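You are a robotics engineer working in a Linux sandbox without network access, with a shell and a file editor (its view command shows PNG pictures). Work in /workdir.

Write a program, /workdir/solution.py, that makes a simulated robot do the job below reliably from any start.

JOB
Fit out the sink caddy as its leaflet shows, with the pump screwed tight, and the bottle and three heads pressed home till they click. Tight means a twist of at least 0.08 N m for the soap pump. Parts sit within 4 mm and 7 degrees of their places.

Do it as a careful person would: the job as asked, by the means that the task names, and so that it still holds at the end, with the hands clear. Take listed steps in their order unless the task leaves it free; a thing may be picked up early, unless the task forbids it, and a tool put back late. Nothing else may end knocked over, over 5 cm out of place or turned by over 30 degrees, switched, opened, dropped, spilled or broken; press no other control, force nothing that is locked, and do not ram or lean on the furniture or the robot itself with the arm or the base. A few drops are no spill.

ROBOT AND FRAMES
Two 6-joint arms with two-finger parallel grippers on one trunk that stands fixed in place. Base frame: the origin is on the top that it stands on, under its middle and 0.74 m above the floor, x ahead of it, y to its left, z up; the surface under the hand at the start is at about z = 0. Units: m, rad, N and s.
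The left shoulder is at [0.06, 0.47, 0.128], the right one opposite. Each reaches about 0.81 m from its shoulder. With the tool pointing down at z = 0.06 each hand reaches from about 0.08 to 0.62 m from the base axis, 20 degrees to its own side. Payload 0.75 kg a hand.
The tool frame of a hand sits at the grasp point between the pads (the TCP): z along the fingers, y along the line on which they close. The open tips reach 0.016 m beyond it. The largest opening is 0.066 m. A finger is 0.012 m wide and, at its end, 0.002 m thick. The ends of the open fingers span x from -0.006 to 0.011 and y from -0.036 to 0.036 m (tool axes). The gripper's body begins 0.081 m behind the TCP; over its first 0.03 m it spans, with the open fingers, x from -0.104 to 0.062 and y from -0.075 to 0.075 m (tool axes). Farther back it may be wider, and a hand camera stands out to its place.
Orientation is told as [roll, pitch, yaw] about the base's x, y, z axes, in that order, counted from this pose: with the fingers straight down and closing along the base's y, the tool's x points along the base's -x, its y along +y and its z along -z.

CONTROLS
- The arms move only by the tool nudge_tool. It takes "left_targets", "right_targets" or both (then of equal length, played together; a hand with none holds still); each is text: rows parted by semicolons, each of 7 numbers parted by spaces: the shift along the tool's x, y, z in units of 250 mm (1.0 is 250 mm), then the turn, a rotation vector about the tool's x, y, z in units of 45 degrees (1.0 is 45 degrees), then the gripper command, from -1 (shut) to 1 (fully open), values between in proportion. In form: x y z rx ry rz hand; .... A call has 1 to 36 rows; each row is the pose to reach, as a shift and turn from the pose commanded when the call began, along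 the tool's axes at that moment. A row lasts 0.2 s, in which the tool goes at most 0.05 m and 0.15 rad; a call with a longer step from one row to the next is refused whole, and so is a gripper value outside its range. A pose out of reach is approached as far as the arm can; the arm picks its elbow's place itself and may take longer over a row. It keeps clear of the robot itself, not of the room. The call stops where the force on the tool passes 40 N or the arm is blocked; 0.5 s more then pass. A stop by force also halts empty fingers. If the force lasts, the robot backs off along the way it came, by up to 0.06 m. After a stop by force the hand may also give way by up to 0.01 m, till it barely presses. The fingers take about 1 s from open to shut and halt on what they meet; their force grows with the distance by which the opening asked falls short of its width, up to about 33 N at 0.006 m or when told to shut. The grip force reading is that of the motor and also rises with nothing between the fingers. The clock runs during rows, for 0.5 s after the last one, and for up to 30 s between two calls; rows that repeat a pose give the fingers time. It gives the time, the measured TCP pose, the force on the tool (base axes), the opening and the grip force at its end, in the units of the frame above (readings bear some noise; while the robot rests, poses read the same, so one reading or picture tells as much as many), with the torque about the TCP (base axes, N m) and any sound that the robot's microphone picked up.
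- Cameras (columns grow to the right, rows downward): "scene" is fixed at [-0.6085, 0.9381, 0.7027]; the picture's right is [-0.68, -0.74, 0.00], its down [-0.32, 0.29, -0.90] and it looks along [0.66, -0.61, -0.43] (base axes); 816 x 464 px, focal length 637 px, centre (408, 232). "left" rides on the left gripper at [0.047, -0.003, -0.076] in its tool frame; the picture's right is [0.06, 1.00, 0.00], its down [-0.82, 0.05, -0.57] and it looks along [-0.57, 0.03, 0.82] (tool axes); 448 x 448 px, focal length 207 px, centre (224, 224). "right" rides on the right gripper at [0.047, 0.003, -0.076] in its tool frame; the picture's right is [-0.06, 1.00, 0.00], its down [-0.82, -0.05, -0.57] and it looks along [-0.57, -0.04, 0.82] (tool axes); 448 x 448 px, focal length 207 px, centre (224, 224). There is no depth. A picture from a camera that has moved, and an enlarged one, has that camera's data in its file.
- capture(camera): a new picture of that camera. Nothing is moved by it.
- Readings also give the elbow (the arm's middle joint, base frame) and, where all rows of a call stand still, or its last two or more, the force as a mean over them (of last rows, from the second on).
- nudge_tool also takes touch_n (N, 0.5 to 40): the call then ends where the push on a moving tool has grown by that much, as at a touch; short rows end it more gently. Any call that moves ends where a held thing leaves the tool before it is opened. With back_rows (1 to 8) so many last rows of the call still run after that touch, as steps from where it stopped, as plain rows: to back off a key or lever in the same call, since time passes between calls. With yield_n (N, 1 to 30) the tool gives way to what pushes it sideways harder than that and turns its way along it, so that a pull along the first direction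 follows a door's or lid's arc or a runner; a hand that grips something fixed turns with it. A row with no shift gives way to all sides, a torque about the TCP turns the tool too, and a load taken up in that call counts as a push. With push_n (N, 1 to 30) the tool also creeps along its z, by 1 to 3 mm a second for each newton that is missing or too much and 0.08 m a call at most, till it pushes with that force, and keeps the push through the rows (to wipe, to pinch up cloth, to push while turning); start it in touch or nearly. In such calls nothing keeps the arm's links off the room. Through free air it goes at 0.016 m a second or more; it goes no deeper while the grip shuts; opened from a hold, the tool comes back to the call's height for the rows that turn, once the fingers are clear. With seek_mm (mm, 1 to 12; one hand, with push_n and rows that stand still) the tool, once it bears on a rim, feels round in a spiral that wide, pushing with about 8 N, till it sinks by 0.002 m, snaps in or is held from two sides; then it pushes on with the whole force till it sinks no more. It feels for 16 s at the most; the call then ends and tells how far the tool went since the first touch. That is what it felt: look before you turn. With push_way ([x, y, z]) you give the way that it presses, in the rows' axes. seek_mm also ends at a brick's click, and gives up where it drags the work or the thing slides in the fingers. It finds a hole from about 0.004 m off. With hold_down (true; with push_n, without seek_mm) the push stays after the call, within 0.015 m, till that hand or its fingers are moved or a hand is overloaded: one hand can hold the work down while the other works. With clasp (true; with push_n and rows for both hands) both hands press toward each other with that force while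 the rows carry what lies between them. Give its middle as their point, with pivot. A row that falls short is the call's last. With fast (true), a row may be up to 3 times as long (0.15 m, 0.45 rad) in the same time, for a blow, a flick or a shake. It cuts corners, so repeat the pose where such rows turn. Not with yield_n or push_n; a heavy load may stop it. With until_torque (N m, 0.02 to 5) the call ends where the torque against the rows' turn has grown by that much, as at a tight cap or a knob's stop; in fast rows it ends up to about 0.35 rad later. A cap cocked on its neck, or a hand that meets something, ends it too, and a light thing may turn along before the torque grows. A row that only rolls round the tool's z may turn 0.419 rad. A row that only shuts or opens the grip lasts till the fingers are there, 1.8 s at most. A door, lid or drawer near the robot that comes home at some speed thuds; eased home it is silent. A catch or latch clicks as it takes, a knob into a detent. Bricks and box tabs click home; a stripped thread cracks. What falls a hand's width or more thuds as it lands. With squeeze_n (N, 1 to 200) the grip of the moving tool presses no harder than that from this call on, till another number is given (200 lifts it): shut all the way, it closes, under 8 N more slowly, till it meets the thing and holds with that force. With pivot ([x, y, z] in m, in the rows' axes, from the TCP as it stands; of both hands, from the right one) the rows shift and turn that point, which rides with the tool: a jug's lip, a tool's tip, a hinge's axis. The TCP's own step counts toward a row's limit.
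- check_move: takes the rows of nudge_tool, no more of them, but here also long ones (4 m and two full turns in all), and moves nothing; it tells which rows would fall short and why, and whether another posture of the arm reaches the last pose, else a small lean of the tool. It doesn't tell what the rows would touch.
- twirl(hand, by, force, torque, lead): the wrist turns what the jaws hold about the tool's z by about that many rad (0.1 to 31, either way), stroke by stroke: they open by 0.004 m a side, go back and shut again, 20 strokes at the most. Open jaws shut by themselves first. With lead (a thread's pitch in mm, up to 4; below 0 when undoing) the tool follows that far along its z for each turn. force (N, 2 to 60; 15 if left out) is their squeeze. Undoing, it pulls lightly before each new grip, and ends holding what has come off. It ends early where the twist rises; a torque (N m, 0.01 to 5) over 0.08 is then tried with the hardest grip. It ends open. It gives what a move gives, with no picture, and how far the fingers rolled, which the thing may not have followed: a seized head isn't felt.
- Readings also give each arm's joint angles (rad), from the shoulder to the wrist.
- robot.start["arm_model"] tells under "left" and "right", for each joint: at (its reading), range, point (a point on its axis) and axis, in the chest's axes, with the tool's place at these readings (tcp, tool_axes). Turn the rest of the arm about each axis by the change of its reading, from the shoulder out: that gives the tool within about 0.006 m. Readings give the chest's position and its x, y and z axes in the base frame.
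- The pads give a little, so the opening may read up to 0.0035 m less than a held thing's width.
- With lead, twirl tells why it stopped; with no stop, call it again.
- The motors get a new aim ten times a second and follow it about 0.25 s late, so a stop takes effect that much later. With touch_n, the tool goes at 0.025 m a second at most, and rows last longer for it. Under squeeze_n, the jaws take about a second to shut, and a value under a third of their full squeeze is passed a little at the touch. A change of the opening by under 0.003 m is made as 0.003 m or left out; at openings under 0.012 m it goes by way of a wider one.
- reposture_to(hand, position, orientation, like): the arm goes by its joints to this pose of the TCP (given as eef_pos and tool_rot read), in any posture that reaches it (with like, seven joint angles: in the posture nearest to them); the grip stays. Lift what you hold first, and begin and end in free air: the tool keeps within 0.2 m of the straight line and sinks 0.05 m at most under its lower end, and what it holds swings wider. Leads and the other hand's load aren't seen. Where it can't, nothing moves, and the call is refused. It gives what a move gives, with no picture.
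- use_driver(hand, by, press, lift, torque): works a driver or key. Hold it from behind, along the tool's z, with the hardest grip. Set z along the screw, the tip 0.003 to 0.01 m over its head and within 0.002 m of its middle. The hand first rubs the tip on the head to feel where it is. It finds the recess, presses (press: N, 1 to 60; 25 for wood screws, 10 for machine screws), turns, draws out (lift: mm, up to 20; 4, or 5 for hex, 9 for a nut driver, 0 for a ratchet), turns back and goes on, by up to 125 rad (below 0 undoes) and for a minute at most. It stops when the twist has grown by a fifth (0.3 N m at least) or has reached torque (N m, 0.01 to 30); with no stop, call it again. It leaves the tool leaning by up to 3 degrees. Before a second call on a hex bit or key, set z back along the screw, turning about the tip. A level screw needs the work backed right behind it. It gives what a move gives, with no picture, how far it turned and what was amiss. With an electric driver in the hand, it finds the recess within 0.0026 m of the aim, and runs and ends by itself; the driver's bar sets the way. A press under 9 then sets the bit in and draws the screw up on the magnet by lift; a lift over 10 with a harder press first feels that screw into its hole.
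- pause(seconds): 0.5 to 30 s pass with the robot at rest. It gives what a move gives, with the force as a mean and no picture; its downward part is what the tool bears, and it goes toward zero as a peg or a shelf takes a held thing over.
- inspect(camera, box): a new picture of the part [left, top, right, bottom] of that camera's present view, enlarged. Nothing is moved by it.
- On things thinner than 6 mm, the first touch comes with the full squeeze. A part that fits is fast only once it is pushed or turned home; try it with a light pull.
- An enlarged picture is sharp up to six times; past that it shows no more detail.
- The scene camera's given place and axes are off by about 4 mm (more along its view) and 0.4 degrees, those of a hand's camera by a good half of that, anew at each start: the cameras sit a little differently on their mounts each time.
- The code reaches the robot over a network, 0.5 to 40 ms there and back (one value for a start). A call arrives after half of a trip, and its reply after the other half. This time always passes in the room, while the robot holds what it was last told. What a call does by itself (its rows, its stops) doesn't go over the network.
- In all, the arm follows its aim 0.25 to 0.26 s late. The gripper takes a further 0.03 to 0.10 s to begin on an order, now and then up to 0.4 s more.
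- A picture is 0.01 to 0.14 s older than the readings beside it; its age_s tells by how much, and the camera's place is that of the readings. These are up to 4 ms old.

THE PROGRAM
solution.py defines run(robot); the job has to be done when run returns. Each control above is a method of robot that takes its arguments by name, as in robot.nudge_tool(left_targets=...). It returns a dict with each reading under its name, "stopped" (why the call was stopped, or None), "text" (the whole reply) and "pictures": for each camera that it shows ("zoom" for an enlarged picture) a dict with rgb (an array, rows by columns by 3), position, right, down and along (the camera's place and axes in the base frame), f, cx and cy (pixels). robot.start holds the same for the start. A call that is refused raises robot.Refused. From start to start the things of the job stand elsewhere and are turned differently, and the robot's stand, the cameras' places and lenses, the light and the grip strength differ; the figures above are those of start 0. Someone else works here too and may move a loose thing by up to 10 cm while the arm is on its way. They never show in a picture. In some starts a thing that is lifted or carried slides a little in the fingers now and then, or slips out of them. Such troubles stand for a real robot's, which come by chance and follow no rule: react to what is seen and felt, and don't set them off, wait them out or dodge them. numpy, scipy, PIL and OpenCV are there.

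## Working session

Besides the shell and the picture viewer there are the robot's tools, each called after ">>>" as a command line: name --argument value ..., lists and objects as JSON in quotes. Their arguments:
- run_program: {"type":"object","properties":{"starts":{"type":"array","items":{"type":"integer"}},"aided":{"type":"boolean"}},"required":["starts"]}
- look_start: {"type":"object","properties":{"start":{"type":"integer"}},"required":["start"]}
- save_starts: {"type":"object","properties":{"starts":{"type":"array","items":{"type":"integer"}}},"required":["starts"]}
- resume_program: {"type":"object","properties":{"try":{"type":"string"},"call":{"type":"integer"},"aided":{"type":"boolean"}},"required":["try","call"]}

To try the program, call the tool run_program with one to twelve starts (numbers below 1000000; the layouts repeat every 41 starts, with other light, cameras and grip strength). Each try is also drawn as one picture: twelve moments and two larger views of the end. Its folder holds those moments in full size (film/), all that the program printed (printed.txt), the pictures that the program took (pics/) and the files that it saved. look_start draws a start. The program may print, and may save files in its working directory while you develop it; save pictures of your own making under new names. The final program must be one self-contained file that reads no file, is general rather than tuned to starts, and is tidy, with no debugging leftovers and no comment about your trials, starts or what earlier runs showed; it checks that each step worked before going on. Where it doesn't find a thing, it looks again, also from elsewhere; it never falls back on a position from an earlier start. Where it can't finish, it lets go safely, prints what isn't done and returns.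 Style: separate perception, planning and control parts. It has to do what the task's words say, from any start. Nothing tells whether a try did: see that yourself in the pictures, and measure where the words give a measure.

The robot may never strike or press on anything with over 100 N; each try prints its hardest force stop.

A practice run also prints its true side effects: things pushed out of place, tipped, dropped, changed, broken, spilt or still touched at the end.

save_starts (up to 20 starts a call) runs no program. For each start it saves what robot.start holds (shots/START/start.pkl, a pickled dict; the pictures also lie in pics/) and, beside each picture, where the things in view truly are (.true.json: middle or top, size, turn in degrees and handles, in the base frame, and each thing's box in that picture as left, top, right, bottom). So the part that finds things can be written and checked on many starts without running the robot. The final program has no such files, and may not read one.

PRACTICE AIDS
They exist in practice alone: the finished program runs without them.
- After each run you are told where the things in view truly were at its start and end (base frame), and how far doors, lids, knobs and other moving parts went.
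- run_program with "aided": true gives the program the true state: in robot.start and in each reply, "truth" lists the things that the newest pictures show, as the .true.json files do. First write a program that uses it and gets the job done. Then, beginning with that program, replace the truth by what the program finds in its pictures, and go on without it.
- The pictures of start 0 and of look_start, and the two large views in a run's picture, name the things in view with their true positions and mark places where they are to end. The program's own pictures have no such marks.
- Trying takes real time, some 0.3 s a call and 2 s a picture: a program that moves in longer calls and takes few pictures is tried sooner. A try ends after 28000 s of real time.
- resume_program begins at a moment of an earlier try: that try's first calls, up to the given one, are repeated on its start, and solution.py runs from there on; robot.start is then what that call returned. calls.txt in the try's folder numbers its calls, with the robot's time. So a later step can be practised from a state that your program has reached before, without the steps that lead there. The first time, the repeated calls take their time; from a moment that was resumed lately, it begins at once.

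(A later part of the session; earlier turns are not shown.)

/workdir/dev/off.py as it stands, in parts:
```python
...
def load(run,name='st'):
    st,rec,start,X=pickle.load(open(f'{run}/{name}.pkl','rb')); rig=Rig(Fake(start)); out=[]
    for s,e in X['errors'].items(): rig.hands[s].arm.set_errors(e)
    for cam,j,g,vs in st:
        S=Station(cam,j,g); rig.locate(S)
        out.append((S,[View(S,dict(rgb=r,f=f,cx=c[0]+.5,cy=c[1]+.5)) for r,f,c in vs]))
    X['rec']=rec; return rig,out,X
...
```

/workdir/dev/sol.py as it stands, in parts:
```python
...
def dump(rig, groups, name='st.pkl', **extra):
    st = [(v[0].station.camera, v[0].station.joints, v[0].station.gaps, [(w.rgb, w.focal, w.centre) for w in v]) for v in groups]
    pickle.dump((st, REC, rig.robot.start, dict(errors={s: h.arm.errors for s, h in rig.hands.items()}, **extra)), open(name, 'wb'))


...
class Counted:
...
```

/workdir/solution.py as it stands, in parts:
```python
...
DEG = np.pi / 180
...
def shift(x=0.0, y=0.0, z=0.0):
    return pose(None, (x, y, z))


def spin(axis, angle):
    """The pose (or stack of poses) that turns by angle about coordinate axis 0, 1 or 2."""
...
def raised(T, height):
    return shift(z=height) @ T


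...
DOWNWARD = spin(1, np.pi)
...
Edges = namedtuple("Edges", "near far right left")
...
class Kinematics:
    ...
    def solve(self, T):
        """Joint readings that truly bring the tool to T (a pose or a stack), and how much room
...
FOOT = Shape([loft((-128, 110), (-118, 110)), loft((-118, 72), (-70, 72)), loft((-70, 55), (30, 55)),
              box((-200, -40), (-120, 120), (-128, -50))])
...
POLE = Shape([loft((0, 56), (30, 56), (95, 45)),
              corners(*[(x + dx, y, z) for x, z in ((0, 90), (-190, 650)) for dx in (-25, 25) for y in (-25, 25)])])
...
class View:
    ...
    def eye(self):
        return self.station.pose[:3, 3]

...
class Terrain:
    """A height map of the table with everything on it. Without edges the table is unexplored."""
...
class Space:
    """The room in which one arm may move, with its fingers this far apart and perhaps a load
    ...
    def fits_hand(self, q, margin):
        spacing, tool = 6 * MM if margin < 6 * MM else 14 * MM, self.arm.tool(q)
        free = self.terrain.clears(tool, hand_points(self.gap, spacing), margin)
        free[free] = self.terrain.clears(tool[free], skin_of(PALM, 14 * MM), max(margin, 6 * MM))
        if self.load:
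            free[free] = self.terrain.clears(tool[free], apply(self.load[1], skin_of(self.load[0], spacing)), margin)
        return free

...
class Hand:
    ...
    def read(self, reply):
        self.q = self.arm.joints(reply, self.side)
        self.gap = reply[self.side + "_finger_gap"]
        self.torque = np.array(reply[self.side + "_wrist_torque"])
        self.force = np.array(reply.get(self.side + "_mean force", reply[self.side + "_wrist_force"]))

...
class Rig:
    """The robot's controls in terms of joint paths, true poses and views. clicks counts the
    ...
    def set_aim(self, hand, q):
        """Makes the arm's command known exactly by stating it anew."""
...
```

```bash
cd /workdir && cat dev/src/50_space.py; cat dev/src/20_kinematics.py
```

```text
# ======================================================================================
# Planning: free space, paths and viewpoints
# ======================================================================================

PARKED = np.array([0.0, -0.35, 1.6, 0.0, 1.85, 0.0])
JOINT_COST = np.array([1.2, 1.2, 1.0, 0.6, 0.6, 0.5])
HAND_BALLS = np.array([[0, 0, -5, 42], [0, 0, -45, 62], [0, 50, -82, 38], [0, -50, -82, 38],
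                       [40, 0, -83, 30], [-60, 0, -118, 42], [-98, 0, -118, 40], [-8, 0, -120, 45],
                       [-8, 0, -165, 45], [0, 0, -200, 45]]) * MM


@lru_cache(None)
def skin_of(shape, spacing):
    return shape.skin(spacing)[0]


@lru_cache(None)
def hand_points(gap, spacing):
    finger = skin_of(FINGER, spacing)
    return np.vstack([apply(T, finger) for T in finger_poses(np.eye(4), gap)])


def arm_balls(arm, q):
    """Centres and radii of balls around the upper arm (4), the forearm (4) and the hand."""
    upper, fore, _, tool = arm.links(q)
    along = np.outer([0.0, 0.09, 0.18, 0.27], UP)
    centres = np.concatenate([apply(upper, along), apply(fore, along), apply(tool, HAND_BALLS[:, :3])], -2)
    return centres, np.r_[[0.07] * 4, [0.055] * 4, HAND_BALLS[:, 3]]


def ball_gaps(first, second):
    (a, a_radii), (b, b_radii) = first, second
    return length(a[..., :, None, :] - b[..., None, :, :]) - a_radii[:, None] - b_radii


class Terrain:
    """A height map of the table with everything on it. Without edges the table is unexplored."""
    CELL, CORNER, SIZE = 2 * MM, np.array([-0.4, -0.9]), np.array([650, 900])

    def __init__(self, placed, edges):
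        _, far, right, left = edges or SMALLEST_TABLE
        x, y = np.meshgrid(*(self.CORNER[i] + self.CELL * np.arange(self.SIZE[i]) for i in (0, 1)),
                           indexing="ij", sparse=True)
        self.heights = np.where((x > far) | (y < right - 0.025), 0.9, 0.22 * (y > left + 0.02)).astype(np.float32)
        if edges is None:
            self.heights = np.maximum(self.heights, np.clip(2 * (x - 0.33), 0.14, 0.28)).astype(np.float32)
        for shape, T in placed:
            for cloud, planes in zip(shape.clouds, shape.solids.placed(T, MM).pieces()):
                self.draw(apply(T, cloud), planes)
        self.grown = {}

    def cells(self, points):
        return np.clip(((points[..., :2] - self.CORNER) / self.CELL + 0.5).astype(int), 0, self.SIZE - 1)

    def draw(self, cloud, planes):
        low, high = self.cells(cloud.min(0) - 2 * MM), self.cells(cloud.max(0) + 2 * MM) + 1
        x, y = (self.CORNER[i] + self.CELL * np.arange(low[i], high[i]) for i in (0, 1))
        top = np.full((len(x), len(y)), np.inf)
        bottom = -top
        for a, b, c, d in planes:
            level = -(a * x[:, None] + b * y + d) / (c if abs(c) > 1e-6 else 1e-6)
            if c > -1e-6:
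                top = np.minimum(top, level)
            else:
                bottom = np.maximum(bottom, level)
        patch = self.heights[low[0]:high[0], low[1]:high[1]]
        patch[...] = np.maximum(patch, np.where(top > bottom, top - MM, 0))

    def height(self, points, margin):
        """The greatest height within margin of each point."""
        size = 2 * int(margin / self.CELL + 0.25) + 1
        if size not in self.grown:
            self.grown[size] = cv2.dilate(self.heights, cv2.getStructuringElement(cv2.MORPH_ELLIPSE, (size, size)))
        cells = self.cells(points)
        return self.grown[size][cells[..., 0], cells[..., 1]]

    def clears(self, poses, points, margin):
        """For each of the poses, whether the points that it carries keep the margin."""
        free = np.ones(len(poses), bool)
        for some in np.array_split(np.arange(len(poses)), len(poses) * len(points) // 100000 + 1):
            placed = apply(poses[some], points)
            free[some] = np.all(placed[..., 2] > self.height(placed, margin) + margin, axis=-1)
        return free


class Space:
    """The room in which one arm may move, with its fingers this far apart and perhaps a load
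    (its shape and its pose in the tool frame). other holds the balls around the other arm."""

    def __init__(self, arm, terrain, other=None, gap=OPEN, load=None):
        self.arm, self.terrain, self.other, self.gap, self.load = arm, terrain, other, round(gap, 3), load

    def with_gap(self, gap):
        return Space(self.arm, self.terrain, self.other, gap, self.load)

    def spares_robot(self, q, margin):
        centres, radii = arm_balls(self.arm, q)
        free = ball_gaps((centres[:, :4], radii[:4]), (centres[:, 8:], radii[8:])).min((1, 2)) > 0.01
        from_foot = np.min(length(centres[:, 8:] - apply(self.arm.base, -0.12 * UP)) - radii[8:], 1)
        free &= from_foot > min(16 * margin, 0.14)
        if self.other is not None:
            free &= ball_gaps((centres, radii), self.other).min((1, 2)) > 0.02
        return free

    def fits_arm(self, q, margin):
        upper, fore = self.arm.links(q)[:2]
        return self.terrain.clears(fore, skin_of(FOREARM, 30 * MM), max(margin, 14 * MM)) \
            & self.terrain.clears(upper, UPPER_ARM.points[4:], 6 * MM)

    def fits_hand(self, q, margin):
        spacing, tool = 6 * MM if margin < 6 * MM else 14 * MM, self.arm.tool(q)
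        free = self.terrain.clears(tool, hand_points(self.gap, spacing), margin)
        free[free] = self.terrain.clears(tool[free], skin_of(PALM, 14 * MM), max(margin, 6 * MM))
        if self.load:
            free[free] = self.terrain.clears(tool[free], apply(self.load[1], skin_of(self.load[0], spacing)), margin)
        return free

    def allows(self, q, margin):
        free = self.spares_robot(q, margin)
        for check in (self.fits_hand, self.fits_arm):
            free[free] = check(q[free], margin)
        return free

    def escape(self, start):
        """A short way from a cramped posture to a free one, on which nothing gets worse."""
        for shoulder, elbow in ((-1, 0), (-0.5, -0.5), (0, -1), (0.4, -1), (1, -1.6)):
            way = start + 0.02 * np.arange(20)[:, None] * [0, shoulder, elbow, 0, 0, 0]
            free = np.array([check(way, 4 * MM) for check in (self.spares_robot, self.fits_hand, self.fits_arm)])
            end = np.argmax(free.all(0))
            if free[:, end].all() and free[free[:, 0], :end].all() and (free[2, 0] or shoulder >= 0):
                return way[:end + 1]
        raise Trouble("the arm is hemmed in")

    def passable(self, waypoints, margin):
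        """Whether the way is free; the margin may be narrower close to its two ends."""
        q = densely(waypoints, 0.025)
        tips = self.arm.tool(q)[:, :3, 3]
        near = np.minimum(*(np.maximum(length(tips - tips[i]), 0.3 * length(q - q[i])) for i in (0, -1))) < 0.04
        return all(self.allows(some, keep).all() for some, keep in (
            (q[~near][::5], margin), (q[~near], margin), (q[near], min(margin, 4 * MM))))

    def exits(self, q):
        """Postures to go by on leaving or reaching q: lifted by the shoulder, or straight up."""
        tools = np.array([raised(self.arm.tool(q), height) for height in (0.04, 0.09)])
        above, room = self.arm.solve(self.arm.within_reach(tools, tools[:, :3, 3], 0.3))
        above = above[(room > 0) & (travel(above - q) < 1)]
        return [*(lifted(q, by) for by in (0.0, 0.08, 0.18, 0.32, 0.5)), *above]

    def path(self, start, goal):
        """Waypoints from start to goal: straight if possible, else lifted, else by a detour."""
        *escape, start = self.escape(start)
        firsts, lasts = self.exits(start), self.exits(goal)
        ways = [[start, first, last, goal] for first in firsts for last in lasts]
        chance = np.random.default_rng(0)
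        for _ in range(150):
            middle = start + (goal - start) * chance.uniform(0, 1, 6)
            middle[1:3] += (PARKED[1:3] - middle[1:3]) * chance.uniform(0.2, 1.1)
            ways.append([start, chance.choice(firsts[1:]), middle, chance.choice(lasts[1:]), goal])
        ways.sort(key=lambda way: travel(np.diff(way, axis=0)).sum())
        for margin, way in itertools.product((16 * MM, 9 * MM, 5 * MM), ways):
            if self.passable(way, margin):
                return densely([*escape, *way], 0.02)
        raise Trouble("there is no free way for the arm")


def lifted(q, by):
    return q - by * np.array([0, 1, 0, 0, 0, 0])


def travel(change):
    return length(change * JOINT_COST)


def densely(waypoints, step):
    waypoints = np.array(waypoints)
    along = np.r_[0, np.cumsum(travel(np.diff(waypoints, axis=0)) + 1e-9)]
    at = np.union1d(np.linspace(0, along[-1], int(along[-1] / step) + 2), along)
    return np.stack([np.interp(at, along, column) for column in waypoints.T], -1)


def viewpoints(space, point, distances, tilts, margin=20 * MM):
    """Postures that show the point in the part of the hand camera's picture that the fingers
    leave free, with their camera poses. tilts are angles of sight from the vertical."""
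    quarter = np.arange(12) * 30 * DEG
    heading, tilt, roll, distance = np.array([
        (h, t, r, d) for t in tilts for h in (quarter if t else [0.0]) for r in quarter for d in distances]).T
    sight = spin(2, heading) @ spin(1, tilt) @ spin(2, roll) @ DOWNWARD
    tools = sight @ spin(1, 8 * DEG)
    tools[:, :3, 3] = point - sight[:, :3, 2] * distance[:, None] - tools[:, :3, :3] @ space.arm.mount[:3, 3]
    q, room = space.arm.solve(tools)
    q, tools = q[room > 0.1], tools[room > 0.1]
    free = space.allows(q, margin)
    return q[free], tools[free] @ space.arm.mount


def best_view(space, q_now, points, blockers, beside=None, face=np.zeros(3)):
    """A posture that shows the points from the side, past the blockers. beside is the place of
    another camera whose line of sight should be crossed, face the normal of a plate that should
    not be seen edge-on."""
    centre = points.mean(0)
    q, cameras = viewpoints(space, centre, (0.2, 0.27, 0.35, 0.45, 0.56), np.array([25, 45, 60, 72]) * DEG)
    if not len(q):
        raise Trouble("there is no place to look from")
    eyes, which = np.unique(cameras[:, :3, 3].round(4), axis=0, return_inverse=True)
    sight = unit(eyes - centre)
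    merit = 3 * np.array([1 - blockers.hide(points, eye).mean() for eye in eyes]) \
        - 1.5 * length(eyes - centre) - np.abs(sight[:, 2] - 0.55) + 5 * np.minimum(np.abs(sight @ face), 0.6)
    if beside is not None:
        merit += length(np.cross(sight, unit(beside - centre)))
    return q[np.argmax(merit[which] - 0.12 * travel(q - q_now))]


# ======================================================================================
# The arms' kinematics
# ======================================================================================

HOVER = 80 * MM


class Kinematics:
    """One arm's geometry: a waist, two links in an upright plane and a three-axis wrist.
    base, offsets and mount hold what calibration finds; they start out as the robot tells."""

    def __init__(self, side, start):
        model = start["arm_model"][side]
        points, angles = np.array(model["point"]), model["at"]
        self.sign = np.sign(model["axis"][0][2])
        self.limits = np.delete(model["range"], 2, axis=0).T
        self.shoulder = points[1] + start["chest position"]
        upper = points[3] - points[1]
        self.upper, self.fore = length(upper), length(points[5] - points[3])
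        self.hand = length(np.array(model["tcp"]) - points[5])
        self.crook = np.arctan2(upper @ np.cross(model["axis"][1], UP), upper[2]) - angles[1]
        self.told_base = pose(None, self.shoulder)
        self.told_mount = inverse(read_pose(start, side)) @ camera_pose(start["pictures"][side])
        self.set_errors(np.zeros(18))

    def set_errors(self, errors):
        self.errors = errors
        self.base, self.offsets = nudged(self.told_base, errors[:6]), errors[6:12]
        self.mount = nudged(self.told_mount, errors[12:])

    def chain(self, base, q):
        q, s = np.moveaxis(np.asarray(q), -1, 0), self.sign
        upper = base @ spin(2, s * q[0]) @ spin(1, q[1] + self.crook)
        fore = upper @ shift(z=self.upper) @ spin(1, q[2] - self.crook)
        wrist = fore @ shift(z=self.fore) @ spin(2, s * q[3]) @ spin(1, q[4])
        return upper, fore, wrist, wrist @ spin(2, s * q[5]) @ shift(z=self.hand)

    def links(self, q):
        """True frames of upper arm, forearm, wrist and tool at these joint readings."""
        return self.chain(self.base, q + self.offsets)

    def tool(self, q):
        return self.links(q)[3]

    def told_tool(self, q):
        """The tool's pose as the robot itself reckons it."""
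        return self.chain(self.told_base, q)[3]

    def axes(self, q):
        """The six joints' directions and a point on each."""
        upper, fore, wrist, tool = self.links(q)
        waist = self.sign * self.base[:3, 2] + np.zeros_like(tool[..., :3, 2])
        ways = [waist, upper[..., :3, 1], upper[..., :3, 1], self.sign * fore[..., :3, 2], wrist[..., :3, 1],
                self.sign * tool[..., :3, 2]]
        return np.stack(ways, -2), np.stack([T[..., :3, 3] for T in (upper, upper, fore, fore, wrist, wrist)], -2)

    def jacobian(self, q, point=None):
        ways, origins = self.axes(q)
        point = self.tool(q)[:3, 3] if point is None else point
        return np.vstack([np.cross(ways, point - origins).T, ways.T])

    def droop(self, q):
        """How far each joint sags off its command, and how far friction lets it lag either way."""
        upper, fore, _, tool = self.links(q)
        ways, origins = self.axes(q)
        masses = ((0.8, apply(upper, 0.2 * UP), 2), (0.75, apply(fore, 0.17 * UP), 3),
                  (0.9, apply(tool, [-0.012, 0, -0.12]), 6))
        torque = sum(np.sum(ways * np.cross(point[..., None, :] - origins, -9.81 * mass * UP), -1)
                     * (np.arange(6) < borne) for mass, point, borne in masses)
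        return (torque * [0, 2.5, 2.2, 13, 5, 0] * 1e-3,
                (np.abs(torque) * [0, 1.3, 1.8, 0, 0, 0] + [2.2, 3.0, 0.6, 3.5, 3.5, 3.0]) * 1e-3)

    def solve(self, T):
        """Joint readings that truly bring the tool to T (a pose or a stack), and how much room
        (rad) is left to the nearest limit or singular posture; negative if out of reach."""
        T = inverse(self.base) @ T
        wrist = T[..., :3, 3] - self.hand * T[..., :3, 2]
        heading = np.arctan2(wrist[..., 1], wrist[..., 0])
        cosine = (length(wrist) ** 2 - self.upper ** 2 - self.fore ** 2) / (2 * self.upper * self.fore)
        bend = np.arccos(np.clip(cosine, -1, 1))
        out = length(wrist[..., :2])
        lean = np.arctan2(out, wrist[..., 2]) \
            - np.arctan2(self.fore * np.sin(bend), self.upper + self.fore * np.cos(bend))
        M = spin(1, -lean - bend) @ spin(2, -heading) @ T
        s = self.sign
        q = np.stack([s * heading, lean - self.crook, bend + self.crook,
                      s * np.arctan2(M[..., 1, 2], M[..., 0, 2]), np.arccos(np.clip(M[..., 2, 2], -1, 1)),
                      s * np.arctan2(M[..., 2, 1], -M[..., 2, 0])], -1) - self.offsets
        room = np.minimum(q - self.limits[0], self.limits[1] - q).min(-1)
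        awkward = np.minimum.reduce([bend - 0.2, q[..., 4] - 0.25, 2.3 - np.abs(q[..., 3]),
                                     2.0 - np.abs(heading), 5 * (out - 0.12), lean + 0.45])
        return q, np.minimum(room, awkward)

    def within_reach(self, tool, pivot, most):
        """The tool (a pose or a stack), leaned about the pivot by up to most (rad) where the arm
        would otherwise be stretched."""
        wrist = tool[..., :3, 3] - self.hand * tool[..., :3, 2]
        out = wrist - self.base[:3, 3]
        axis = np.cross(unit(out), wrist - pivot)
        lean = np.clip((length(out) - 0.988 * (self.upper + self.fore)) / (length(axis) + 1e-6), 0, most)
        leaned = tool.copy()
        if np.any(lean):
            leaned[..., :3, 3] -= pivot
            leaned[..., :3, :] = Rotation.from_rotvec(unit(axis) * lean[..., None]).as_matrix() @ leaned[..., :3, :]
            leaned[..., :3, 3] += pivot
        return leaned

    def backed(self, tool, distance, upward):
        """The tool drawn back along its own z (upward = 0), straight up (1) or in between."""
        moved = tool.copy()
        moved[..., :3, 3] += distance * unit(upward * UP - (1 - upward) * tool[..., :3, 2])
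        return self.within_reach(moved, moved[..., :3, 3], 0.3 * distance / HOVER)

    def reach(self, poses, near=None, step=0.6):
        """Joint readings for a stack of poses that are to be passed in turn, starting from near."""
        q, room = self.solve(poses)
        if room.min() < -0.03 or np.abs(np.diff(q, axis=0, prepend=q[:1] if near is None else near[None])).max() > step:
            raise Trouble("a pose is out of the arm's reach")
        return q

    def joints(self, reading, side):
        """The joint readings, refined with the finer reading of the tool's pose."""
        q = np.delete(reading[side + "_joint angles"], 2)
        miss = twist_between(self.told_tool(q), read_pose(reading, side))
        weights = np.array([1e4, 1e4, 1e4, 2e3, 2e3, 2e3])
        J = self.jacobian(q) * weights[:, None]
        return q + np.linalg.solve(J.T @ J + np.eye(6) * 3e5, J.T @ (miss * weights))


def read_pose(reading, side):
    roll, pitch, yaw = reading[side + "_tool_rot"]
    return shift(*reading[side + "_eef_pos"]) @ spin(2, yaw) @ spin(1, pitch) @ spin(0, roll) @ DOWNWARD


def camera_pose(picture):
    u, _, v = np.linalg.svd(np.c_[picture["right"], picture["down"], picture["along"]])
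    return pose(u @ v, picture["position"])


def finger_poses(tool, gap):
    """Frames of both fingers; the second is the mirror image of the first."""
    return tool @ shift(y=gap / 2), tool @ np.diag([1.0, -1, 1, 1]) @ shift(y=gap / 2)


UPPER_ARM = Shape([corners(*[(x, y, z) for x, z in ((-30, 0), (30, 0), (-85, 320), (25, 335)) for y in (-35, 35)])])
FOREARM = Shape([box((-28, 28), (-35, 35), (-30, 325))])
FOOT = Shape([loft((-128, 110), (-118, 110)), loft((-118, 72), (-70, 72)), loft((-70, 55), (30, 55)),
              box((-200, -40), (-120, 120), (-128, -50))])
FOOT_GUARD = Shape([*FOOT.pieces, loft((-128, 103), (-41, 103))])
POLE = Shape([loft((0, 56), (30, 56), (95, 45)),
              corners(*[(x + dx, y, z) for x, z in ((0, 90), (-190, 650)) for dx in (-25, 25) for y in (-25, 25)])])


def arm_solids(kinematics, q, gap):
    """What one arm hides from the cameras."""
    upper, fore, _, tool = kinematics.links(q)
    groups = [FINGER.solids.placed(T, 0.7 * MM) for T in finger_poses(tool, gap)]
    groups += [shape.solids.placed(T, 2 * MM) for shape, T in
               ((PALM, tool), (UPPER_ARM, upper), (FOREARM, fore), (FOOT, kinematics.base))]
    return Solids.joined(groups)
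```

```bash
cd /workdir && cat dev/devtools.py; cat dev/sub.py; grep -rn "check_move\|fall short" runs/09[0-4]*/log.txt 2>/dev/null | head -20; grep -l "cannot go all" runs/*/printed.txt | wc -l; grep -c "cannot go all" runs/*/printed.txt | grep -v ":0"
```

```text
# ---- dev only ----
import pickle, time, os, sys, glob, json
np.set_printoptions(suppress=True, precision=2, linewidth=200)


class Log:
    def __init__(s, robot):
        s.robot = robot; s.start = robot.start; s.Refused = robot.Refused; s.n = 0; s.log = []; s.keep('start', {}, robot.start, 0)

    def keep(s, name, kw, r, dt):
        r = dict(r); r['pictures'] = {c: {k: v for k, v in p.items() if k != 'rgb'} for c, p in r.get('pictures', {}).items()}
        s.log.append((s.n, name, kw, r, dt))

    def __getattr__(s, name):
        def f(**kw):
            t = time.time(); r = getattr(s.robot, name)(**kw); s.n += 1; s.keep(name, kw, r, time.time() - t); return r
        return f

    def save(s):
        pickle.dump(s.log, open('log.pkl', 'wb'))


def overlay(view, items, scale=2, blockers=(), robot=False, crop=None):
    im = cv2.resize(view.rgb[..., ::-1], None, fx=scale, fy=scale, interpolation=cv2.INTER_CUBIC)
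    for k, (shape, T) in enumerate(items):
        pts = apply(T, shape.outline(T, view.eye, max(1 * MM, 5 / scale * view.pixel_size(T[:3, 3])))[0])
        if not len(pts): continue
        seen = view.shows(pts, blockers) if not robot else np.ones(len(pts), bool)
        for u, s in zip(view.project(pts)[0], seen):
            if view.holds(u, 0): cv2.circle(im, tuple(((u + .5) * scale * 16 - 8).astype(int)), 14, (0, 0, 255) if s else (255, 128, 0), -1, cv2.LINE_AA, 4)
    return im


REC = []; KEPT = []


def dump(rig, groups, name='st.pkl', **extra):
    st = [(v[0].station.camera, v[0].station.joints, v[0].station.gaps, [(w.rgb, w.focal, w.centre) for w in v]) for v in groups]
    pickle.dump((st, REC, rig.robot.start, dict(errors={s: h.arm.errors for s, h in rig.hands.items()}, **extra)), open(name, 'wb'))


def true_poses(TT, colours=None):
    """poses of the kit from a truth list (dev only)"""
    P = {}; pads = 0; divs = 0
    for t in TT:
        n = t['name']; c = np.array(t['centre']); Y = spin(2, t['yaw'] * DEG)
        name = {'sink caddy': 'caddy', 'packing block': 'block', 'caddy leaflet': 'leaflet', 'dish soap bottle': 'bottle', 'soap pump': 'pump', 'pump head': 'pump head', 'dish brush handle': 'dish handle', 'cup brush handle': 'cup handle', 'dish brush head': 'dish head', 'cup brush head': 'cup head'}.get(n)
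        if n == 'washing-up pad': name = ('blue', 'yellow', 'red')[pads] + ' pad'; pads += 1
        if n == 'caddy divider': name = ('first', 'second')[divs] + ' divider'; divs += 1
        K = KINDS[name.split()[-1] if name.endswith(('pad', 'divider')) else name]
        R = Y @ (spin(2, TRUE_TURN.get(name.split()[-1] if 'pad' in name else name, 0) * DEG) @ (lying(0) if t['tilt'] > 45 else np.eye(4)))
        R[:3, 3] = c - apply(R, K.shape.centre); P[name] = R
    return P


TRUE_TURN = {'pump': 180, 'bottle': 0, 'cup head': 180}


SHOTS = [0]


def LOG(*a):
    with open('log.txt', 'a') as f: print(*a, file=f)


def SHOW(name, guess, views, ex):
    SHOTS[0] += 1; d = twist_between(guess.first, guess.frame)
    LOG('  [%d] %s sup %.2f seen %.0f moved %s mm %s deg' % (SHOTS[0], name, guess.support, guess.seen * 1e3, (d[:3] * 1e3).round(1), (d[3:] / DEG).round(1)))
    os.makedirs('see', exist_ok=True); W = ex.world; flat = lambda S: (S.planes.astype('f4'), S.sizes, S.centres, S.radii)
    thing = next(t for t in W.things.values() if name.startswith(t.name) and not name.startswith(t.name + " head"))
    pickle.dump(dict(name=thing.name, scale=np.ptp(guess.shape.points, axis=0) / np.ptp(thing.shape.points, axis=0), first=guess.first @ shift(*-guess.pivot), pose=guess.pose, prior=guess.prior, pivot=guess.pivot,
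                     views=[(cv2.imencode('.jpg', v.rgb, [1, 97])[1], v.focal, v.centre, v.station.pose, flat(v.station.robot)) for v in views],
                     others={t.name: t.pose for t in W.present(thing)}, tools=[h.tool for h in ex.hands]), open('see/%03d.pkl' % SHOTS[0], 'wb'))


def SNAP(ex, hand, tag):
    SHOTS[0] += 1; os.makedirs('see', exist_ok=True); LOG('  [%d] snap %s' % (SHOTS[0], tag))
    p = apply(hand.tool, 0.03 * UP) + 0.07 * np.vstack([np.eye(3), -np.eye(3)])
    cv2.imwrite('see/%03d.jpg' % SHOTS[0], np.vstack([cv2.resize(ex.rig.close_up(ex.rig.station('scene'), p).rgb[..., ::-1], (788, 448)), np.pad(ex.rig.picture(ex.rig.station(hand.side)).rgb[..., ::-1], ((0, 0), (0, 340), (0, 0)))]))


class Counted:
    def __init__(s, robot, n=0, start=None):
        s.robot = robot; s.start = start or robot.start; s.Refused = robot.Refused; s.n = n; s.sounds = []; s.truths = []; s.last = robot.start; s.keys = set(s.start) | {'text', 'stopped', 'left_mean force', 'right_mean force'}

    def __getattr__(s, name):
        def f(**kw):
            s.n += 1; r = getattr(s.robot, name)(**kw)
            if 'left_eef_pos' in r: s.last = r
            new = {k: v for k, v in r.items() if k not in s.keys and not any(w in k for w in ('truth', 'times;', 'allow a turn', 'taken', 'so far'))}
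            if 'heard' in r: s.sounds.append(r['heard'])
            if r.get('truth'): s.truth = r['truth']; s.truths.append((s.n, r['truth']))
            if r['stopped'] or new: LOG('   call', s.n, name, r['stopped'], new)
            return r
        return f


def checkpoint(ex, tag):
    R = ex.rig.robot; W = ex.world
    S = dict(n=R.n, clicks=(ex.rig.clicks, ex.rig.pops, ex.unheard), start=R.start, edges=tuple(W.edges), surveys=ex.surveys, things={n: (t.pose, t.rider_of and t.rider_of.name, t.packed, t.fitted, t.fast) for n, t in W.things.items()},
             hands={h.side: (h.arm.errors, h.q, h.gap, h.aim, h.opening, h.adrift, h.load and (h.load.part.name, (h.load.hold.tool, h.load.hold.width), h.load.pose, h.load.gap)) for h in ex.hands})
    pickle.dump(S, open('cp_%d.pkl' % R.n, 'wb')); LOG('CHECKPOINT', tag, R.n, 't', R.last['t'], 'cpu %.0f' % time.process_time())


def restore(robot, cls):
    """dev/resume.txt holds the checkpoint file to go on from"""
    if robot.start['t'] < 1: return cls(Counted(robot)), False
    S = pickle.load(open('/workdir/' + open('/workdir/dev/resume.txt').read().strip(), 'rb')); ex = cls(Counted(robot, S['n'], S['start'])); load_state(ex, S); return ex, True


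def load_state(ex, S):
    W = ex.world; W.edges = Edges(*S['edges']) if len(S['edges']) == 4 else Edges(-0.07, 0.68, *S['edges']); ex.surveys = S.get('surveys', 1)
    for n, (T, r, *more) in S['things'].items():
        t = W.things[n]; t.sought = True; t.pose = T; t.rider_of = r and W.things[r]
        if more: t.packed, t.fitted, t.fast = (more + [False])[:3]
        else: t.fitted = bool(t.parent) and t.rider_of is t.parent
    for h in ex.hands:
        e, h.q, h.gap, h.aim, h.opening, h.adrift, l = S['hands'][h.side]; h.arm.set_errors(e)
        h.load = l and Load(W.things[l[0]], next((k for k in W.things[l[0]].kind.holds if np.allclose(k.tool, l[1][0])), Hold(*l[1])), l[2], l[3])
    ex.rig.clicks, ex.rig.pops, ex.unheard = S.get("clicks", (S.get("latches", 0), 0, 0)); ex.remap()


def MOVE(hand, reply):
    with open('moves.pkl', 'ab') as f: pickle.dump((hand.side, hand.aim, hand.q, hand.arm.droop(hand.q), hand.arm.jacobian(hand.q).T @ np.r_[hand.force, reply[hand.side + '_wrist_torque']], hand.force, bool(hand.load)), f)


def run(robot):
    cv2.setNumThreads(1); job, resumed = restore(robot, Job)
    if resumed: job.prepare = lambda: None
    job.work()
    print(*job.rig.robot.sounds)
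    checkpoint(job, 'end')
    job.rig.robot.capture(camera='scene'); pickle.dump(job.rig.robot.truths, open('truths.pkl', 'wb'))
    LOG('END', job.rig.robot.n, job.rig.robot.last['t'], 'cpu %.0f' % time.process_time())
def path(f):
    if not f.endswith('.py'): f += '.py'
    return '/workdir/dev/' + (f if f.startswith('dev') else 'src/' + f)
def sub(f,a,b,n=1):
    p=path(f); s=open(p).read(); assert s.count(a)>=1,(f,a); s=s.replace(a,b) if n==0 else s.replace(a,b,n); open(p,'w').write(s)
def between(f,a,b,new):
    p=path(f); s=open(p).read(); i=s.index(a); j=s.index(b,i) if b else len(s); open(p,'w').write(s[:i]+new+s[j:])
runs/090_start286/log.txt:27:   call 262 check_move None {'every row is in reach': ''}
runs/090_start286/log.txt:77:   call 344 check_move None {'every row is in reach': ''}
runs/090_start286/log.txt:112:   call 392 check_move None {'every row is in reach': ''}
runs/090_start286/log.txt:147:   call 440 check_move None {'every row is in reach': ''}
runs/090_start286/log.txt:177:   call 490 check_move None {'every row is in reach': ''}
runs/090_start286/log.txt:199:   call 526 check_move None {'every row is in reach': ''}
runs/090_start286/log.txt:263:   call 615 check_move None {'every row is in reach': ''}
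runs/090_start286/log.txt:301:   call 659 check_move None {'every row is in reach': ''}
runs/090_start286/log.txt:322:   call 691 check_move None {'every row is in reach': ''}
runs/090_start286/log.txt:356:   call 742 check_move None {'every row is in reach': ''}
runs/090_start286/log.txt:391:   call 793 check_move None {'every row is in reach': ''}
runs/090_start286/log.txt:431:   call 847 check_move None {'every row is in reach': ''}
runs/090_start286/log.txt:453:   call 924 check_move None {'every row is in reach': ''}
runs/090_start286/log.txt:488:   call 972 check_move None {'every row is in reach': ''}
runs/090_start286/log.txt:502:   call 1001 check_move None {'every row is in reach': ''}
runs/090_start286/log.txt:541:   call 1069 check_move None {'every row is in reach': ''}
runs/090_start286/log.txt:555:   call 1097 check_move None {'every row is in reach': ''}
runs/090_start286/log.txt:590:   call 1159 check_move None {'every row is in reach': ''}
runs/090_start286/log.txt:604:   call 1189 check_move None {'every row is in reach': ''}
runs/091_start1/log.txt:45:   call 121 check_move None {'every row is in reach': ''}
3
runs/062_start32/printed.txt:1
runs/067_start37/printed.txt:1
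runs/096_start615/printed.txt:9
```

```bash
cd /workdir && grep -n "FOOT" dev/src/*.py; grep -rn "fall short" runs/*/log.txt 2>/dev/null | cut -c1-420 | head -12; grep -n "def loft" -A12 dev/src/*.py; sed -n 1,50p dev/src/10_shapes.py; grep -n "bottle" dev/src/15_parts.py
```

```text
dev/src/20_kinematics.py:149:FOOT = Shape([loft((-128, 110), (-118, 110)), loft((-118, 72), (-70, 72)), loft((-70, 55), (30, 55)),
dev/src/20_kinematics.py:151:FOOT_GUARD = Shape([*FOOT.pieces, loft((-128, 103), (-41, 103))])
dev/src/20_kinematics.py:161:               ((PALM, tool), (UPPER_ARM, upper), (FOREARM, fore), (FOOT, kinematics.base))]
dev/src/80_explore.py:28:        placed = [(POLE, np.eye(4))] + [(FOOT_GUARD, hand.arm.base) for hand in self.hands]
runs/062_start32/log.txt:876:   call 2548 check_move None {'left hand would fall short': "row 7 (row 7: the arm would meet the robot's body; short by 0.012 m and 0.017 rad; no clear posture reaches the last pose from here; it does with the tool turned by [-0.07, 0.209, 0.14] rad about the base axes)"}
runs/067_start37/log.txt:440:   call 839 check_move None {'right hand would fall short': "row 7 (row 7: the arm would meet the robot's body; short by 0.005 m and 0.0 rad; no clear posture reaches the last pose from here; it does with the tool turned by [-0.209, -0.087, 0.122] rad about the base axes)"}
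dev/src/00_head.py:138:def loft(*rings, at=np.eye(4)):
dev/src/00_head.py-139-    """A convex piece through rings (the arguments of ring), as a function of the fineness."""
dev/src/00_head.py-140-    return lambda count: apply(at, np.vstack([ring(*r, count=count) for r in rings]))
dev/src/00_head.py-141-
dev/src/00_head.py-142-
dev/src/00_head.py-143-def rounded(low, high, half_x, half_y, corner, edge, at=np.eye(4)):
dev/src/00_head.py-144-    """A box with rounded upright corners and rounded top and bottom edges."""
dev/src/00_head.py-145-    rings = []
dev/src/00_head.py-146-    for angle in np.arange(4) * 30 * DEG:
dev/src/00_head.py-147-        inset, rise = edge * (1 - np.sin(angle)), edge * (1 - np.cos(angle))
dev/src/00_head.py-148-        size = (half_x - inset, half_y - inset, max(corner - inset, 0.05))
dev/src/00_head.py-149-        rings += [(low + rise, *size), (high - rise, *size)]
dev/src/00_head.py-150-    return loft(*rings, at=at)


# ======================================================================================
# The things of the job and the robot's own shape. A part's z is up when it is fitted.
# ======================================================================================

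RIM, FLOOR, OPEN, FINGER_TIP = 42 * MM, 10, 66 * MM, 16.5 * MM
Edges = namedtuple("Edges", "near far right left")
SMALLEST_TABLE = Edges(-0.055, 0.63, -0.56, 0.56)
BOTTLE_X, SLOT_X, PAD_X, HOLE_X = -113, (-39.5, -4.5), (-57, -22, 13), (62, 118)


def pad_well():
    """The rim of the pads' well with the notches for the dividers."""
    line = ring(42, 50, 30, 3, count=16) + [-22, 0, 0]
    notches = np.array([[x + dx, y, 42] for x in SLOT_X[::-1]
                        for dx, y in ((2.3, 30), (2.3, 35), (-2.3, 35), (-2.3, 30))])
    return np.vstack([line[:4], notches, line[4:12], notches[::-1] * [1, -1, 1], line[12:]])


def handle(top):
    return Shape([loft((0, 9.8), (2.2, 12.85), (40.4, 12.85), (56, 8.4)), loft((56, 8.4), (top - 24, 8.4)),
                  loft((top - 24, 8.4), (top - 12, 10.95)), loft((top - 12, 5.4), (top - 3, 5.4), (top, 3.5))])


CADDY = Shape([loft((0, 150, 44, 12), (42, 150, 44, 12))],
              [ring(42, 27.5, 27.5, 3, count=16) + [BOTTLE_X, 0, 0], pad_well()]
              + [ring(42, 13.5) + [x, 0, 0] for x in HOLE_X])
BLOCK = Shape([loft((0, 75, 44, 6), (24, 75, 44, 6)), loft((24, 20), (68, 20), at=shift(50))],
              [ring(68, 4.5) + [50, 0, 0]])
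TOWER = Shape(BLOCK.pieces[1:], BLOCK.marks)
LEAFLET = Shape([corners(*[(x, y, z) for x in (-210, 210) for y, z in ((-96, 2), (-93, 0), (49, 265), (52, 263))]),
                 box((-210, 210), (-93, 96), (0, 2))])
DIVIDER = Shape([rounded(0, 56, 1.9, 34.4, 1.5, 1.5)])
BOTTLE = Shape([rounded(0, 81.8, 26.8, 26.8, 5, 5), loft((81.8, 11.9), (96, 11.9))], [ring(96, 9)])
NECK = Shape(BOTTLE.pieces[1:], BOTTLE.marks)
PUMP = Shape([loft((0, 1), (3, 3), (62, 3)), loft((62, 17), (82, 17)), loft((82, 8), (92, 8)),
              loft((92, 4.6), (101, 4.6), (104, 2.5))])
PUMP_HEAD = Shape([loft((0, 12.9), (20.7, 12.9)), rounded(12, 19.5, 15, 4.9, 1.2, 1.2, at=shift(24.8))], [ring(0, 4.9)])
DISH_HANDLE, CUP_HANDLE = handle(107), handle(127)
DISH_HEAD = Shape([loft((0, 15.1), (20.6, 15.1)), loft((20.6, 20.7), (25.6, 20.7)),
                   loft((25.6, 18.2), (42.1, 20.4), (42.7, 20.24), (43.14, 19.8), (43.3, 19.2))], bristles=26 * MM)
CUP_HEAD = Shape([loft((0, 15), (17, 15)), loft((17, 17), (20.5, 20), (54, 20), (60, 14))])
PAD = Shape([rounded(-12.4, 12.4, 42.3, 27.6, 6.5, 6, at=shift(z=42.5) @ spin(1, np.pi / 2))])

FINGER = Shape([corners((-6, 0, 16.5), (6, 0, 16.5), (-6, 2, 16.5), (6, 2, 16.5), *[
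    (x, y, z) for x, z in ((-25, -54), (27, -48), (-19, -70), (19, -70)) for y in (8, 26)])])
PALM = Shape([box((-19, 19), (-75, 75), (-95, -70)), box((-35, 25), (-20, 20), (-135, -95)),
              box((-30, 25), (-36, 36), (-200, -135)), box((38, 63), (-12, 12), (-91, -67)),
              box((-112, -35), (-23, 23), (-138, -95))])
98:    "bottle": Kind(BOTTLE, 4, (STANDING, lying(26.8)),
192:    add("bottle", "bottle", "orange white tan black, orange", "caddy", BOTTLE_X, FLOOR, 42 - FLOOR, "click")
193:    add("pump", "pump", "white, black, black, white", "bottle", 0, 21, 75, "screw")
```

```bash
cd /workdir && cat dev/src/15_parts.py; cat dev/src/80_explore.py | sed -n 1,80p
```

```text
@dataclass(eq=False)
class Hold:
    """A way to grip a part: the tool's pose in the part's frame and the width between the pads."""
    tool: np.ndarray
    width: float
    cost: float = 0.0

    @property
    def gap(self):
        return min(self.width + 12 * MM, OPEN)


def holds(height, back, width, leans, headings=(0,), cost=0.0, aside=0, frame=np.eye(4)):
    """Holds aimed at a point of the z axis of the frame (the part's own if left out), or aside (mm)
    of it, leaning about the closing line by each of the leans (degrees) either way. back (mm) keeps
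    the TCP short of that point."""
    return [Hold(frame @ spin(2, heading * DEG) @ shift(np.sign(lean) * aside * MM, 0, height * MM)
                 @ spin(1, lean * DEG) @ DOWNWARD @ shift(z=-back * MM), width * MM, cost)
            for heading in headings for lean in sorted({*leans, *(-a for a in leans)})]


def pushes(height, gap, headings=(0,)):
    """Holds in which the fingertips, this far apart (mm), stand just over a face at this height."""
    return holds(height, 19, gap - 12, (0, 15, 30), headings)


def lying(height, side=0):
    """The rest of a part whose axis lies level at this height (mm)."""
    return shift(z=height * MM) @ spin(1, np.pi / 2) @ spin(2, side * DEG)


def upturned(height):
    """The rest of a part of this height (mm) that stands on its head."""
    return shift(z=height * MM) @ spin(1, np.pi)


@dataclass(eq=False)
class Kind:
    """What is known about a sort of thing. turns: how often it looks the same in a full turn
    about its z. rests: its usual poses on a table; it may be set down in the first `stable` of them.
    spills: further poses, after a fall and on the way back from one.
    mouth: the height of the rim with which it meets its parent last. telltale: a piece that tells
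    which way round it stands."""
    shape: Shape
    turns: int = 1
    rests: tuple = (np.eye(4),)
    holds: list = ()
    stable: int = 1
    reversible: bool = False
    soft: bool = False
    mouth: float = 0.0
    pushes: list = ()
    telltale: Shape = None
    spills: tuple = ()

    @cached_property
    def symmetries(self):
        turned = spin(2, np.arange(self.turns) * 2 * np.pi / self.turns)
        over = shift(*self.shape.centre) @ spin(1, np.pi) @ shift(*-self.shape.centre)
        return np.concatenate([turned, turned @ over]) if self.reversible else turned

    @property
    def flat(self):
        """Whether it is a thin plate, with its faces across its x."""
        return np.ptp(self.shape.points[:, 0]) < 6 * MM

    def lip(self, T):
        """The middle of the mouth when it stands at T, whichever way up."""
        return apply(T, UP * (self.mouth if T[2, 2] > -0.5 else 2 * self.shape.centre[2]))

    def repeats(self, T):
        """How often it looks the same in a full turn about the vertical when it rests at T."""
        return self.turns if abs(T[2, 2]) > 0.9 else 1 + self.reversible


ROUND = 24
STANDING = np.eye(4)
ASIDE = [shift(z=10.35 * MM) @ spin(2, turn * DEG) @ spin(0, np.pi / 2) for turn in (-12, 192)]
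LEANS = (0, 15, 30, 42, 54, 70, 90)


def handle_kind(shape, neck):
    return Kind(shape, ROUND, (STANDING,), holds(neck, 0, 17, LEANS[:5]) + holds(neck - 6, 8, 17, LEANS[3:], cost=0.2)
                + holds(25, 6, 26, (90, 115), cost=0.5), spills=(lying(12.85),))


KINDS = {
    "caddy": Kind(CADDY),
    "block": Kind(BLOCK, telltale=TOWER),
    "leaflet": Kind(LEAFLET),
    "divider": Kind(DIVIDER, 2, (lying(1.9),),
                    holds(50, 8.5, 4, LEANS[:4], (90,)) + holds(28, 32, 4, (42, 54), (90,), 0.3)
                    + holds(28, 28, 4, (70, 90), (90,), 0.3) + holds(49, 8.5, 4, (1, 15, 30, 42, 54), (90,), 0.2, 20)
                    + holds(0, 18, 56, (0, 12), (90, 270), frame=shift(z=28 * MM) @ spin(1, np.pi / 2)),
                    stable=0, reversible=True, spills=(STANDING, lying(34.4, 90))),
    "bottle": Kind(BOTTLE, 4, (STANDING, lying(26.8)),
                   holds(61, 3, 54, LEANS) + holds(41, 8, 54, (90,), cost=0.2)
                   + holds(22, 3, 54, (90, 110, 126), cost=0.3),
                   stable=2, pushes=pushes(81.8, 34) + pushes(81.8, 46, (45,)), telltale=NECK),
    "pump": Kind(PUMP, ROUND, (lying(17),),
                 holds(73, 9, 34, LEANS) + holds(51, 4, 6, (90, 115), cost=0.4) + holds(91, 6, 16, (90,), cost=0.4),
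                 mouth=62 * MM),
    "pump head": Kind(PUMP_HEAD, 1, (STANDING,),
                      holds(14, 6, 26, LEANS[:4], (0, 25, 155, 180, 205, 335))
                      + holds(14, 12, 53, (42, 48), (78, 102, 258, 282), 0.8, frame=shift(13.5 * MM))
                      + holds(11, 12.5, 53, (132, 138), (78, 102, 258, 282), 0.8, frame=shift(13.5 * MM))
                      + holds(10.35, 10, 26, (180, 160), (0, 180), 0.8)
                      + holds(0, 8, 21, (0, 20), (0,), 0.8, frame=ASIDE[0])
                      + holds(0, 8, 21, (0, 20), (0,), 0.8, frame=ASIDE[1]),
                      pushes=pushes(20.7, 12, range(0, 360, 45)),
                      spills=(lying(12.9, 78), lying(12.9, -78), upturned(20.7))),
    "dish handle": handle_kind(DISH_HANDLE, 73),
    "cup handle": handle_kind(CUP_HANDLE, 84),
    "dish head": Kind(DISH_HEAD, ROUND, (STANDING,), holds(24, 6, 42, (*LEANS, 126, 138, 180)),
                      pushes=pushes(43.3, 12), spills=(lying(21), upturned(43.3))),
    "cup head": Kind(CUP_HEAD, ROUND, (STANDING, lying(20)),
                     holds(38, 3, 40, LEANS) + holds(32, 10, 40, (90,), cost=0.2)
                     + holds(8, 8, 30, (90, 110, 135), cost=0.4),
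                     stable=2, pushes=pushes(60, 12), spills=(upturned(60),)),
    "pad": Kind(PAD, 2, (STANDING, lying(12.4), lying(27.6, 90)),
                holds(68, 10, 55, (7, 22, *LEANS)) + holds(74, 10, 55, (0, 7, 12, 18, 24), cost=0.2)
                + holds(42.5, 10, 55, (70, 90), cost=0.1) + holds(68, 6, 25, LEANS[3:], (90,), 0.5),
                stable=2, reversible=True, soft=True),
}


@dataclass(eq=False)
class Thing:
    """A thing on the table. paints names, for each piece of its shape, the main colour and then
    lesser ones. A part has a seat: its pose on its parent once fitted; entry is how far above the
    seat it first meets anything. rider_of is the thing that it now stands in or on, and packed its
    pose in the packing block for as long as it is there. fast: it has clicked or is screwed tight.
    sought: it has been searched for before, so it may have fallen since; last: about where it was
    lost; perched: it has fallen onto or against other things."""
    name: str
    kind: Kind
    paints: tuple
    parent: "Thing" = None
    seat: np.ndarray = None
    entry: float = 0.0
    fastening: str = None
    pose: np.ndarray = None
    rider_of: "Thing" = None
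    packed: np.ndarray = None
    fast: bool = False
    fitted: bool = False
    sought: bool = False
    last: np.ndarray = None
    perched: bool = False

    @property
    def shape(self):
        return self.kind.shape

    @property
    def guided(self):
        """Whether the walls of the caddy guide it on its way in."""
        return self.parent.name == "caddy" and not self.kind.soft

    @property
    def lies_flat(self):
        return self.kind.flat and abs(self.pose[2, 0]) > 0.9

    @property
    def rims(self):
        """The heights above its seat at which it has to pass an opening, from the top down."""
        last = RIM - FLOOR * MM if self.kind.soft else self.entry - self.kind.mouth
        return sorted({self.entry, last}, reverse=True)

    @property
    def depth(self):
        """How far it has to be lifted straight up to come free."""
        return 8 * MM + (self.entry if self.rider_of is self.parent else 20 * MM * bool(self.rider_of or self.perched))


def kit():
    """The caddy, block and leaflet, then the parts in the leaflet's order."""
    things = {name: Thing(name, KINDS[name], tuple(paints.split(","))) for name, paints in (
        ("caddy", "white black"),
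        ("leaflet", "white tan black red pink orange yellow blue sky"),
        ("block", "tan white, tan"))}

    def add(name, kind, paints, parent, x, z, entry, fastening=None):
        things[name] = Thing(name, KINDS[kind], tuple(paints.split(",")), things[parent],
                             shift(x * MM, 0, z * MM), entry * MM, fastening)

    for name, x, packed in zip(("first divider", "second divider"), SLOT_X, (0, -45)):
        add(name, "divider", "white", "caddy", x, FLOOR, 42 - FLOOR)
        things[name].packed = shift(packed * MM, 0, 4 * MM)
    add("bottle", "bottle", "orange white tan black, orange", "caddy", BOTTLE_X, FLOOR, 42 - FLOOR, "click")
    add("pump", "pump", "white, black, black, white", "bottle", 0, 21, 75, "screw")
    add("pump head", "pump head", "black", "pump", 0, 92, 12, "click")
    add("dish handle", "dish handle", "white", "caddy", HOLE_X[0], FLOOR, 42 - FLOOR)
    add("cup handle", "cup handle", "pink", "caddy", HOLE_X[1], FLOOR, 42 - FLOOR)
    add("dish head", "dish head", "white, white, sky white blue black", "dish handle", 0, 95, 12, "click")
    add("cup head", "cup head", "pink", "cup handle", 0, 115, 12, "click")
    for colour, x in zip(("blue", "yellow", "red"), PAD_X):
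        add(colour + " pad", "pad", colour + " white" + {"blue": " sky", "yellow": " tan", "red": ""}[colour],
            "caddy", x, FLOOR, 56)
    return things


# ======================================================================================
# Control: moving about and looking
# ======================================================================================

class Explorer:
    """Moves the arms through free space and keeps the model of the table up to date."""

    def __init__(self, robot):
        self.rig, self.world = Rig(robot), World()
        self.hands = list(self.rig.hands.values())
        self.surveys = 0
        self.remap()

    def carrier(self):
        return next((hand for hand in self.hands if hand.load), None)

    def loads(self, *without):
        return [hand.load.part.shape.solids.placed(hand.tool @ hand.load.pose, 0.7 * MM)
                for hand in self.hands if hand.load and hand.load.part not in without]

    def blockers(self, *without):
        return self.world.solids(*without) + self.loads(*without)

    def terrain_with(self, *layouts):
        """The terrain of the layouts (thing: pose or None) taken together."""
        placed = [(POLE, np.eye(4))] + [(FOOT_GUARD, hand.arm.base) for hand in self.hands]
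        placed += [(thing.shape, T) for layout in layouts for thing, T in layout.items() if T is not None]
        return Terrain(placed, self.world.edges)

    def remap(self):
        self.terrain = self.terrain_with(self.world.layout())

    def space(self, hand):
        other = self.rig.other(hand)
        load = hand.load and (hand.load.part.shape, hand.load.pose)
        return Space(hand.arm, self.terrain, arm_balls(other.arm, other.q), max(hand.gap, 0), load)

    def go(self, hand, q):
        if hand.adrift:
            self.rig.set_aim(hand, hand.q - hand.arm.droop(hand.q)[0])
        if travel(q - hand.q) > 0.03:
            self.rig.follow(hand, self.space(hand).path(hand.q, q))

    def go_to(self, hand, T):
        self.go(hand, hand.arm.reach(T[None])[0])

    def reached(self, hand, q):
        """Like go, for a posture that can be done without."""
        try:
            self.go(hand, q)
        except Trouble:
            LOG("   not reached:", sys.exc_info()[1])  #DEV
            return False
        return True

    def rise(self):
        for hand in self.hands:
            self.rig.set_aim(hand, lifted(hand.q, 0.03))
            self.rig.follow(hand, densely([hand.q, lifted(hand.q, 0.25)], 0.02))
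        for hand in self.hands:
            self.go(hand, PARKED)

    def station(self, hand):
        """The hand's camera as it stands; what the hands hold counts as part of the robot."""
        station = self.rig.station(hand.side)
        station.robot = Solids.joined([station.robot, *self.loads()])
        return station

    def survey(self, hand, variant):
        """Overviews of this arm's half of the table: per station a plain and two enlarged ones."""
        sign = 1 if hand.side == "left" else -1
        found = []
        for x, y in ((0.1, 0.42), (0.31, 0.42), (0.52, 0.42), (0.52, 0.14), (0.31, 0.14), (0.1, 0.14)):
            point = np.array([x + 0.05 * np.sin(2 * variant), sign * (y - 0.045 * (variant % 3)), 0.02])
            q, cameras = viewpoints(self.space(hand), point, (0.36, 0.42), np.array([0, 12, 24, 34]) * DEG)
            cost = 0.15 * travel(q - hand.q) + angle_between(cameras[:, :3, 3] - point, UP) \
                + 2 * np.abs(cameras[:, variant % 2, 0])
            if len(q) and self.reached(hand, q[np.argmin(cost)]):
```

```bash
cd /workdir && cp solution.py dev/final_ctx16.py && cp -r dev/src dev/src_ctx17 && sed -n 1,16p runs/096_start615/calls.txt && cat > dev/e_guard.py <<'EOF'


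def run(robot):
    S = pickle.load(open('/workdir/dev/start0.pkl', 'rb')) if False else robot.start
    start = dict(pickle.load(open('/workdir/shots/615/start.pkl', 'rb')))
    R = Counted(robot, 0, start)
    rig = Rig(R)
    for h in rig.hands.values(): h.read(robot.start)
    out = []
    rng = np.random.default_rng(1)
    for hand in rig.hands.values():
        rig.set_aim(hand, hand.q)
        arm = hand.arm; sgn = 1 if hand.side == 'left' else -1
        space = Space(arm, Terrain([(FOOT, arm.base), (POLE, np.eye(4))], Edges(-1, 1, -1, 1)))
        n = 0
        while n < (900 if sgn > 0 else 200):
            r, a, z = rng.uniform(0.11, 0.23), sgn * rng.uniform(-115, 50) * DEG, rng.uniform(0.02, 0.07)
            lean, toward, roll = rng.uniform(0, 65) * DEG, rng.uniform(0, 2 * np.pi), rng.uniform(0, 2 * np.pi)
            T = shift(arm.base[0, 3] + r * np.cos(a), arm.base[1, 3] + r * np.sin(a), z) @ spin(2, toward) @ spin(1, lean) @ spin(2, roll - toward) @ DOWNWARD
            q, room = arm.solve(T)
            if room < 0.03 or abs(T[2, 1]) > 0.4: continue
            q0, room0 = arm.solve(raised(T, 0.1))
            if room0 < 0.03 or not space.fits_hand(q[None], 0)[0]: continue
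            way = np.vstack([np.linspace(hand.aim, q0, 6)[1:], np.linspace(q0, q, 4)[1:]])
            rows = rig.rows(hand, way)
            if len(rows) < len(way): continue
            try: text = robot.check_move(**{hand.side + '_targets': '; '.join(rows)})['text']
            except robot.Refused as e: text = 'REFUSED ' + str(e)
            out.append((hand.side, q, text)); n += 1
    pickle.dump(out, open('guard.pkl', 'wb'))
EOF
ls shots | head -50 | tr '\n' ' '
```

```text
1 0.8 s reposture_to
2 2.5 s nudge_tool
3 3.3 s reposture_to
4 5.0 s nudge_tool
5 7.7 s nudge_tool
6 10.5 s nudge_tool
7 12.4 s nudge_tool
8 12.4 s capture
9 12.5 s inspect
10 12.5 s inspect
11 14.4 s nudge_tool
12 14.5 s capture
13 14.5 s inspect
14 14.5 s inspect
15 16.4 s nudge_tool
16 16.5 s capture
0 1 10 1000 1001 1002 1003 1004 1005 1006 1007 1008 1009 1010 1011 1012 1013 1014 1015 1016 1017 1018 1019 1020 1021 1022 1023 1024 1025 1026 1027 1028 1029 1030 1031 1032 1033 1034 1035 1036 1037 1038 1039 1040 1041 1042 1043 1044 1045 1046 
```

>>> save_starts --starts '[615]'

```text
shots/615: start.pkl, pics/000_scene.true.json, pics/000_right.true.json, pics/000_left.true.json
```

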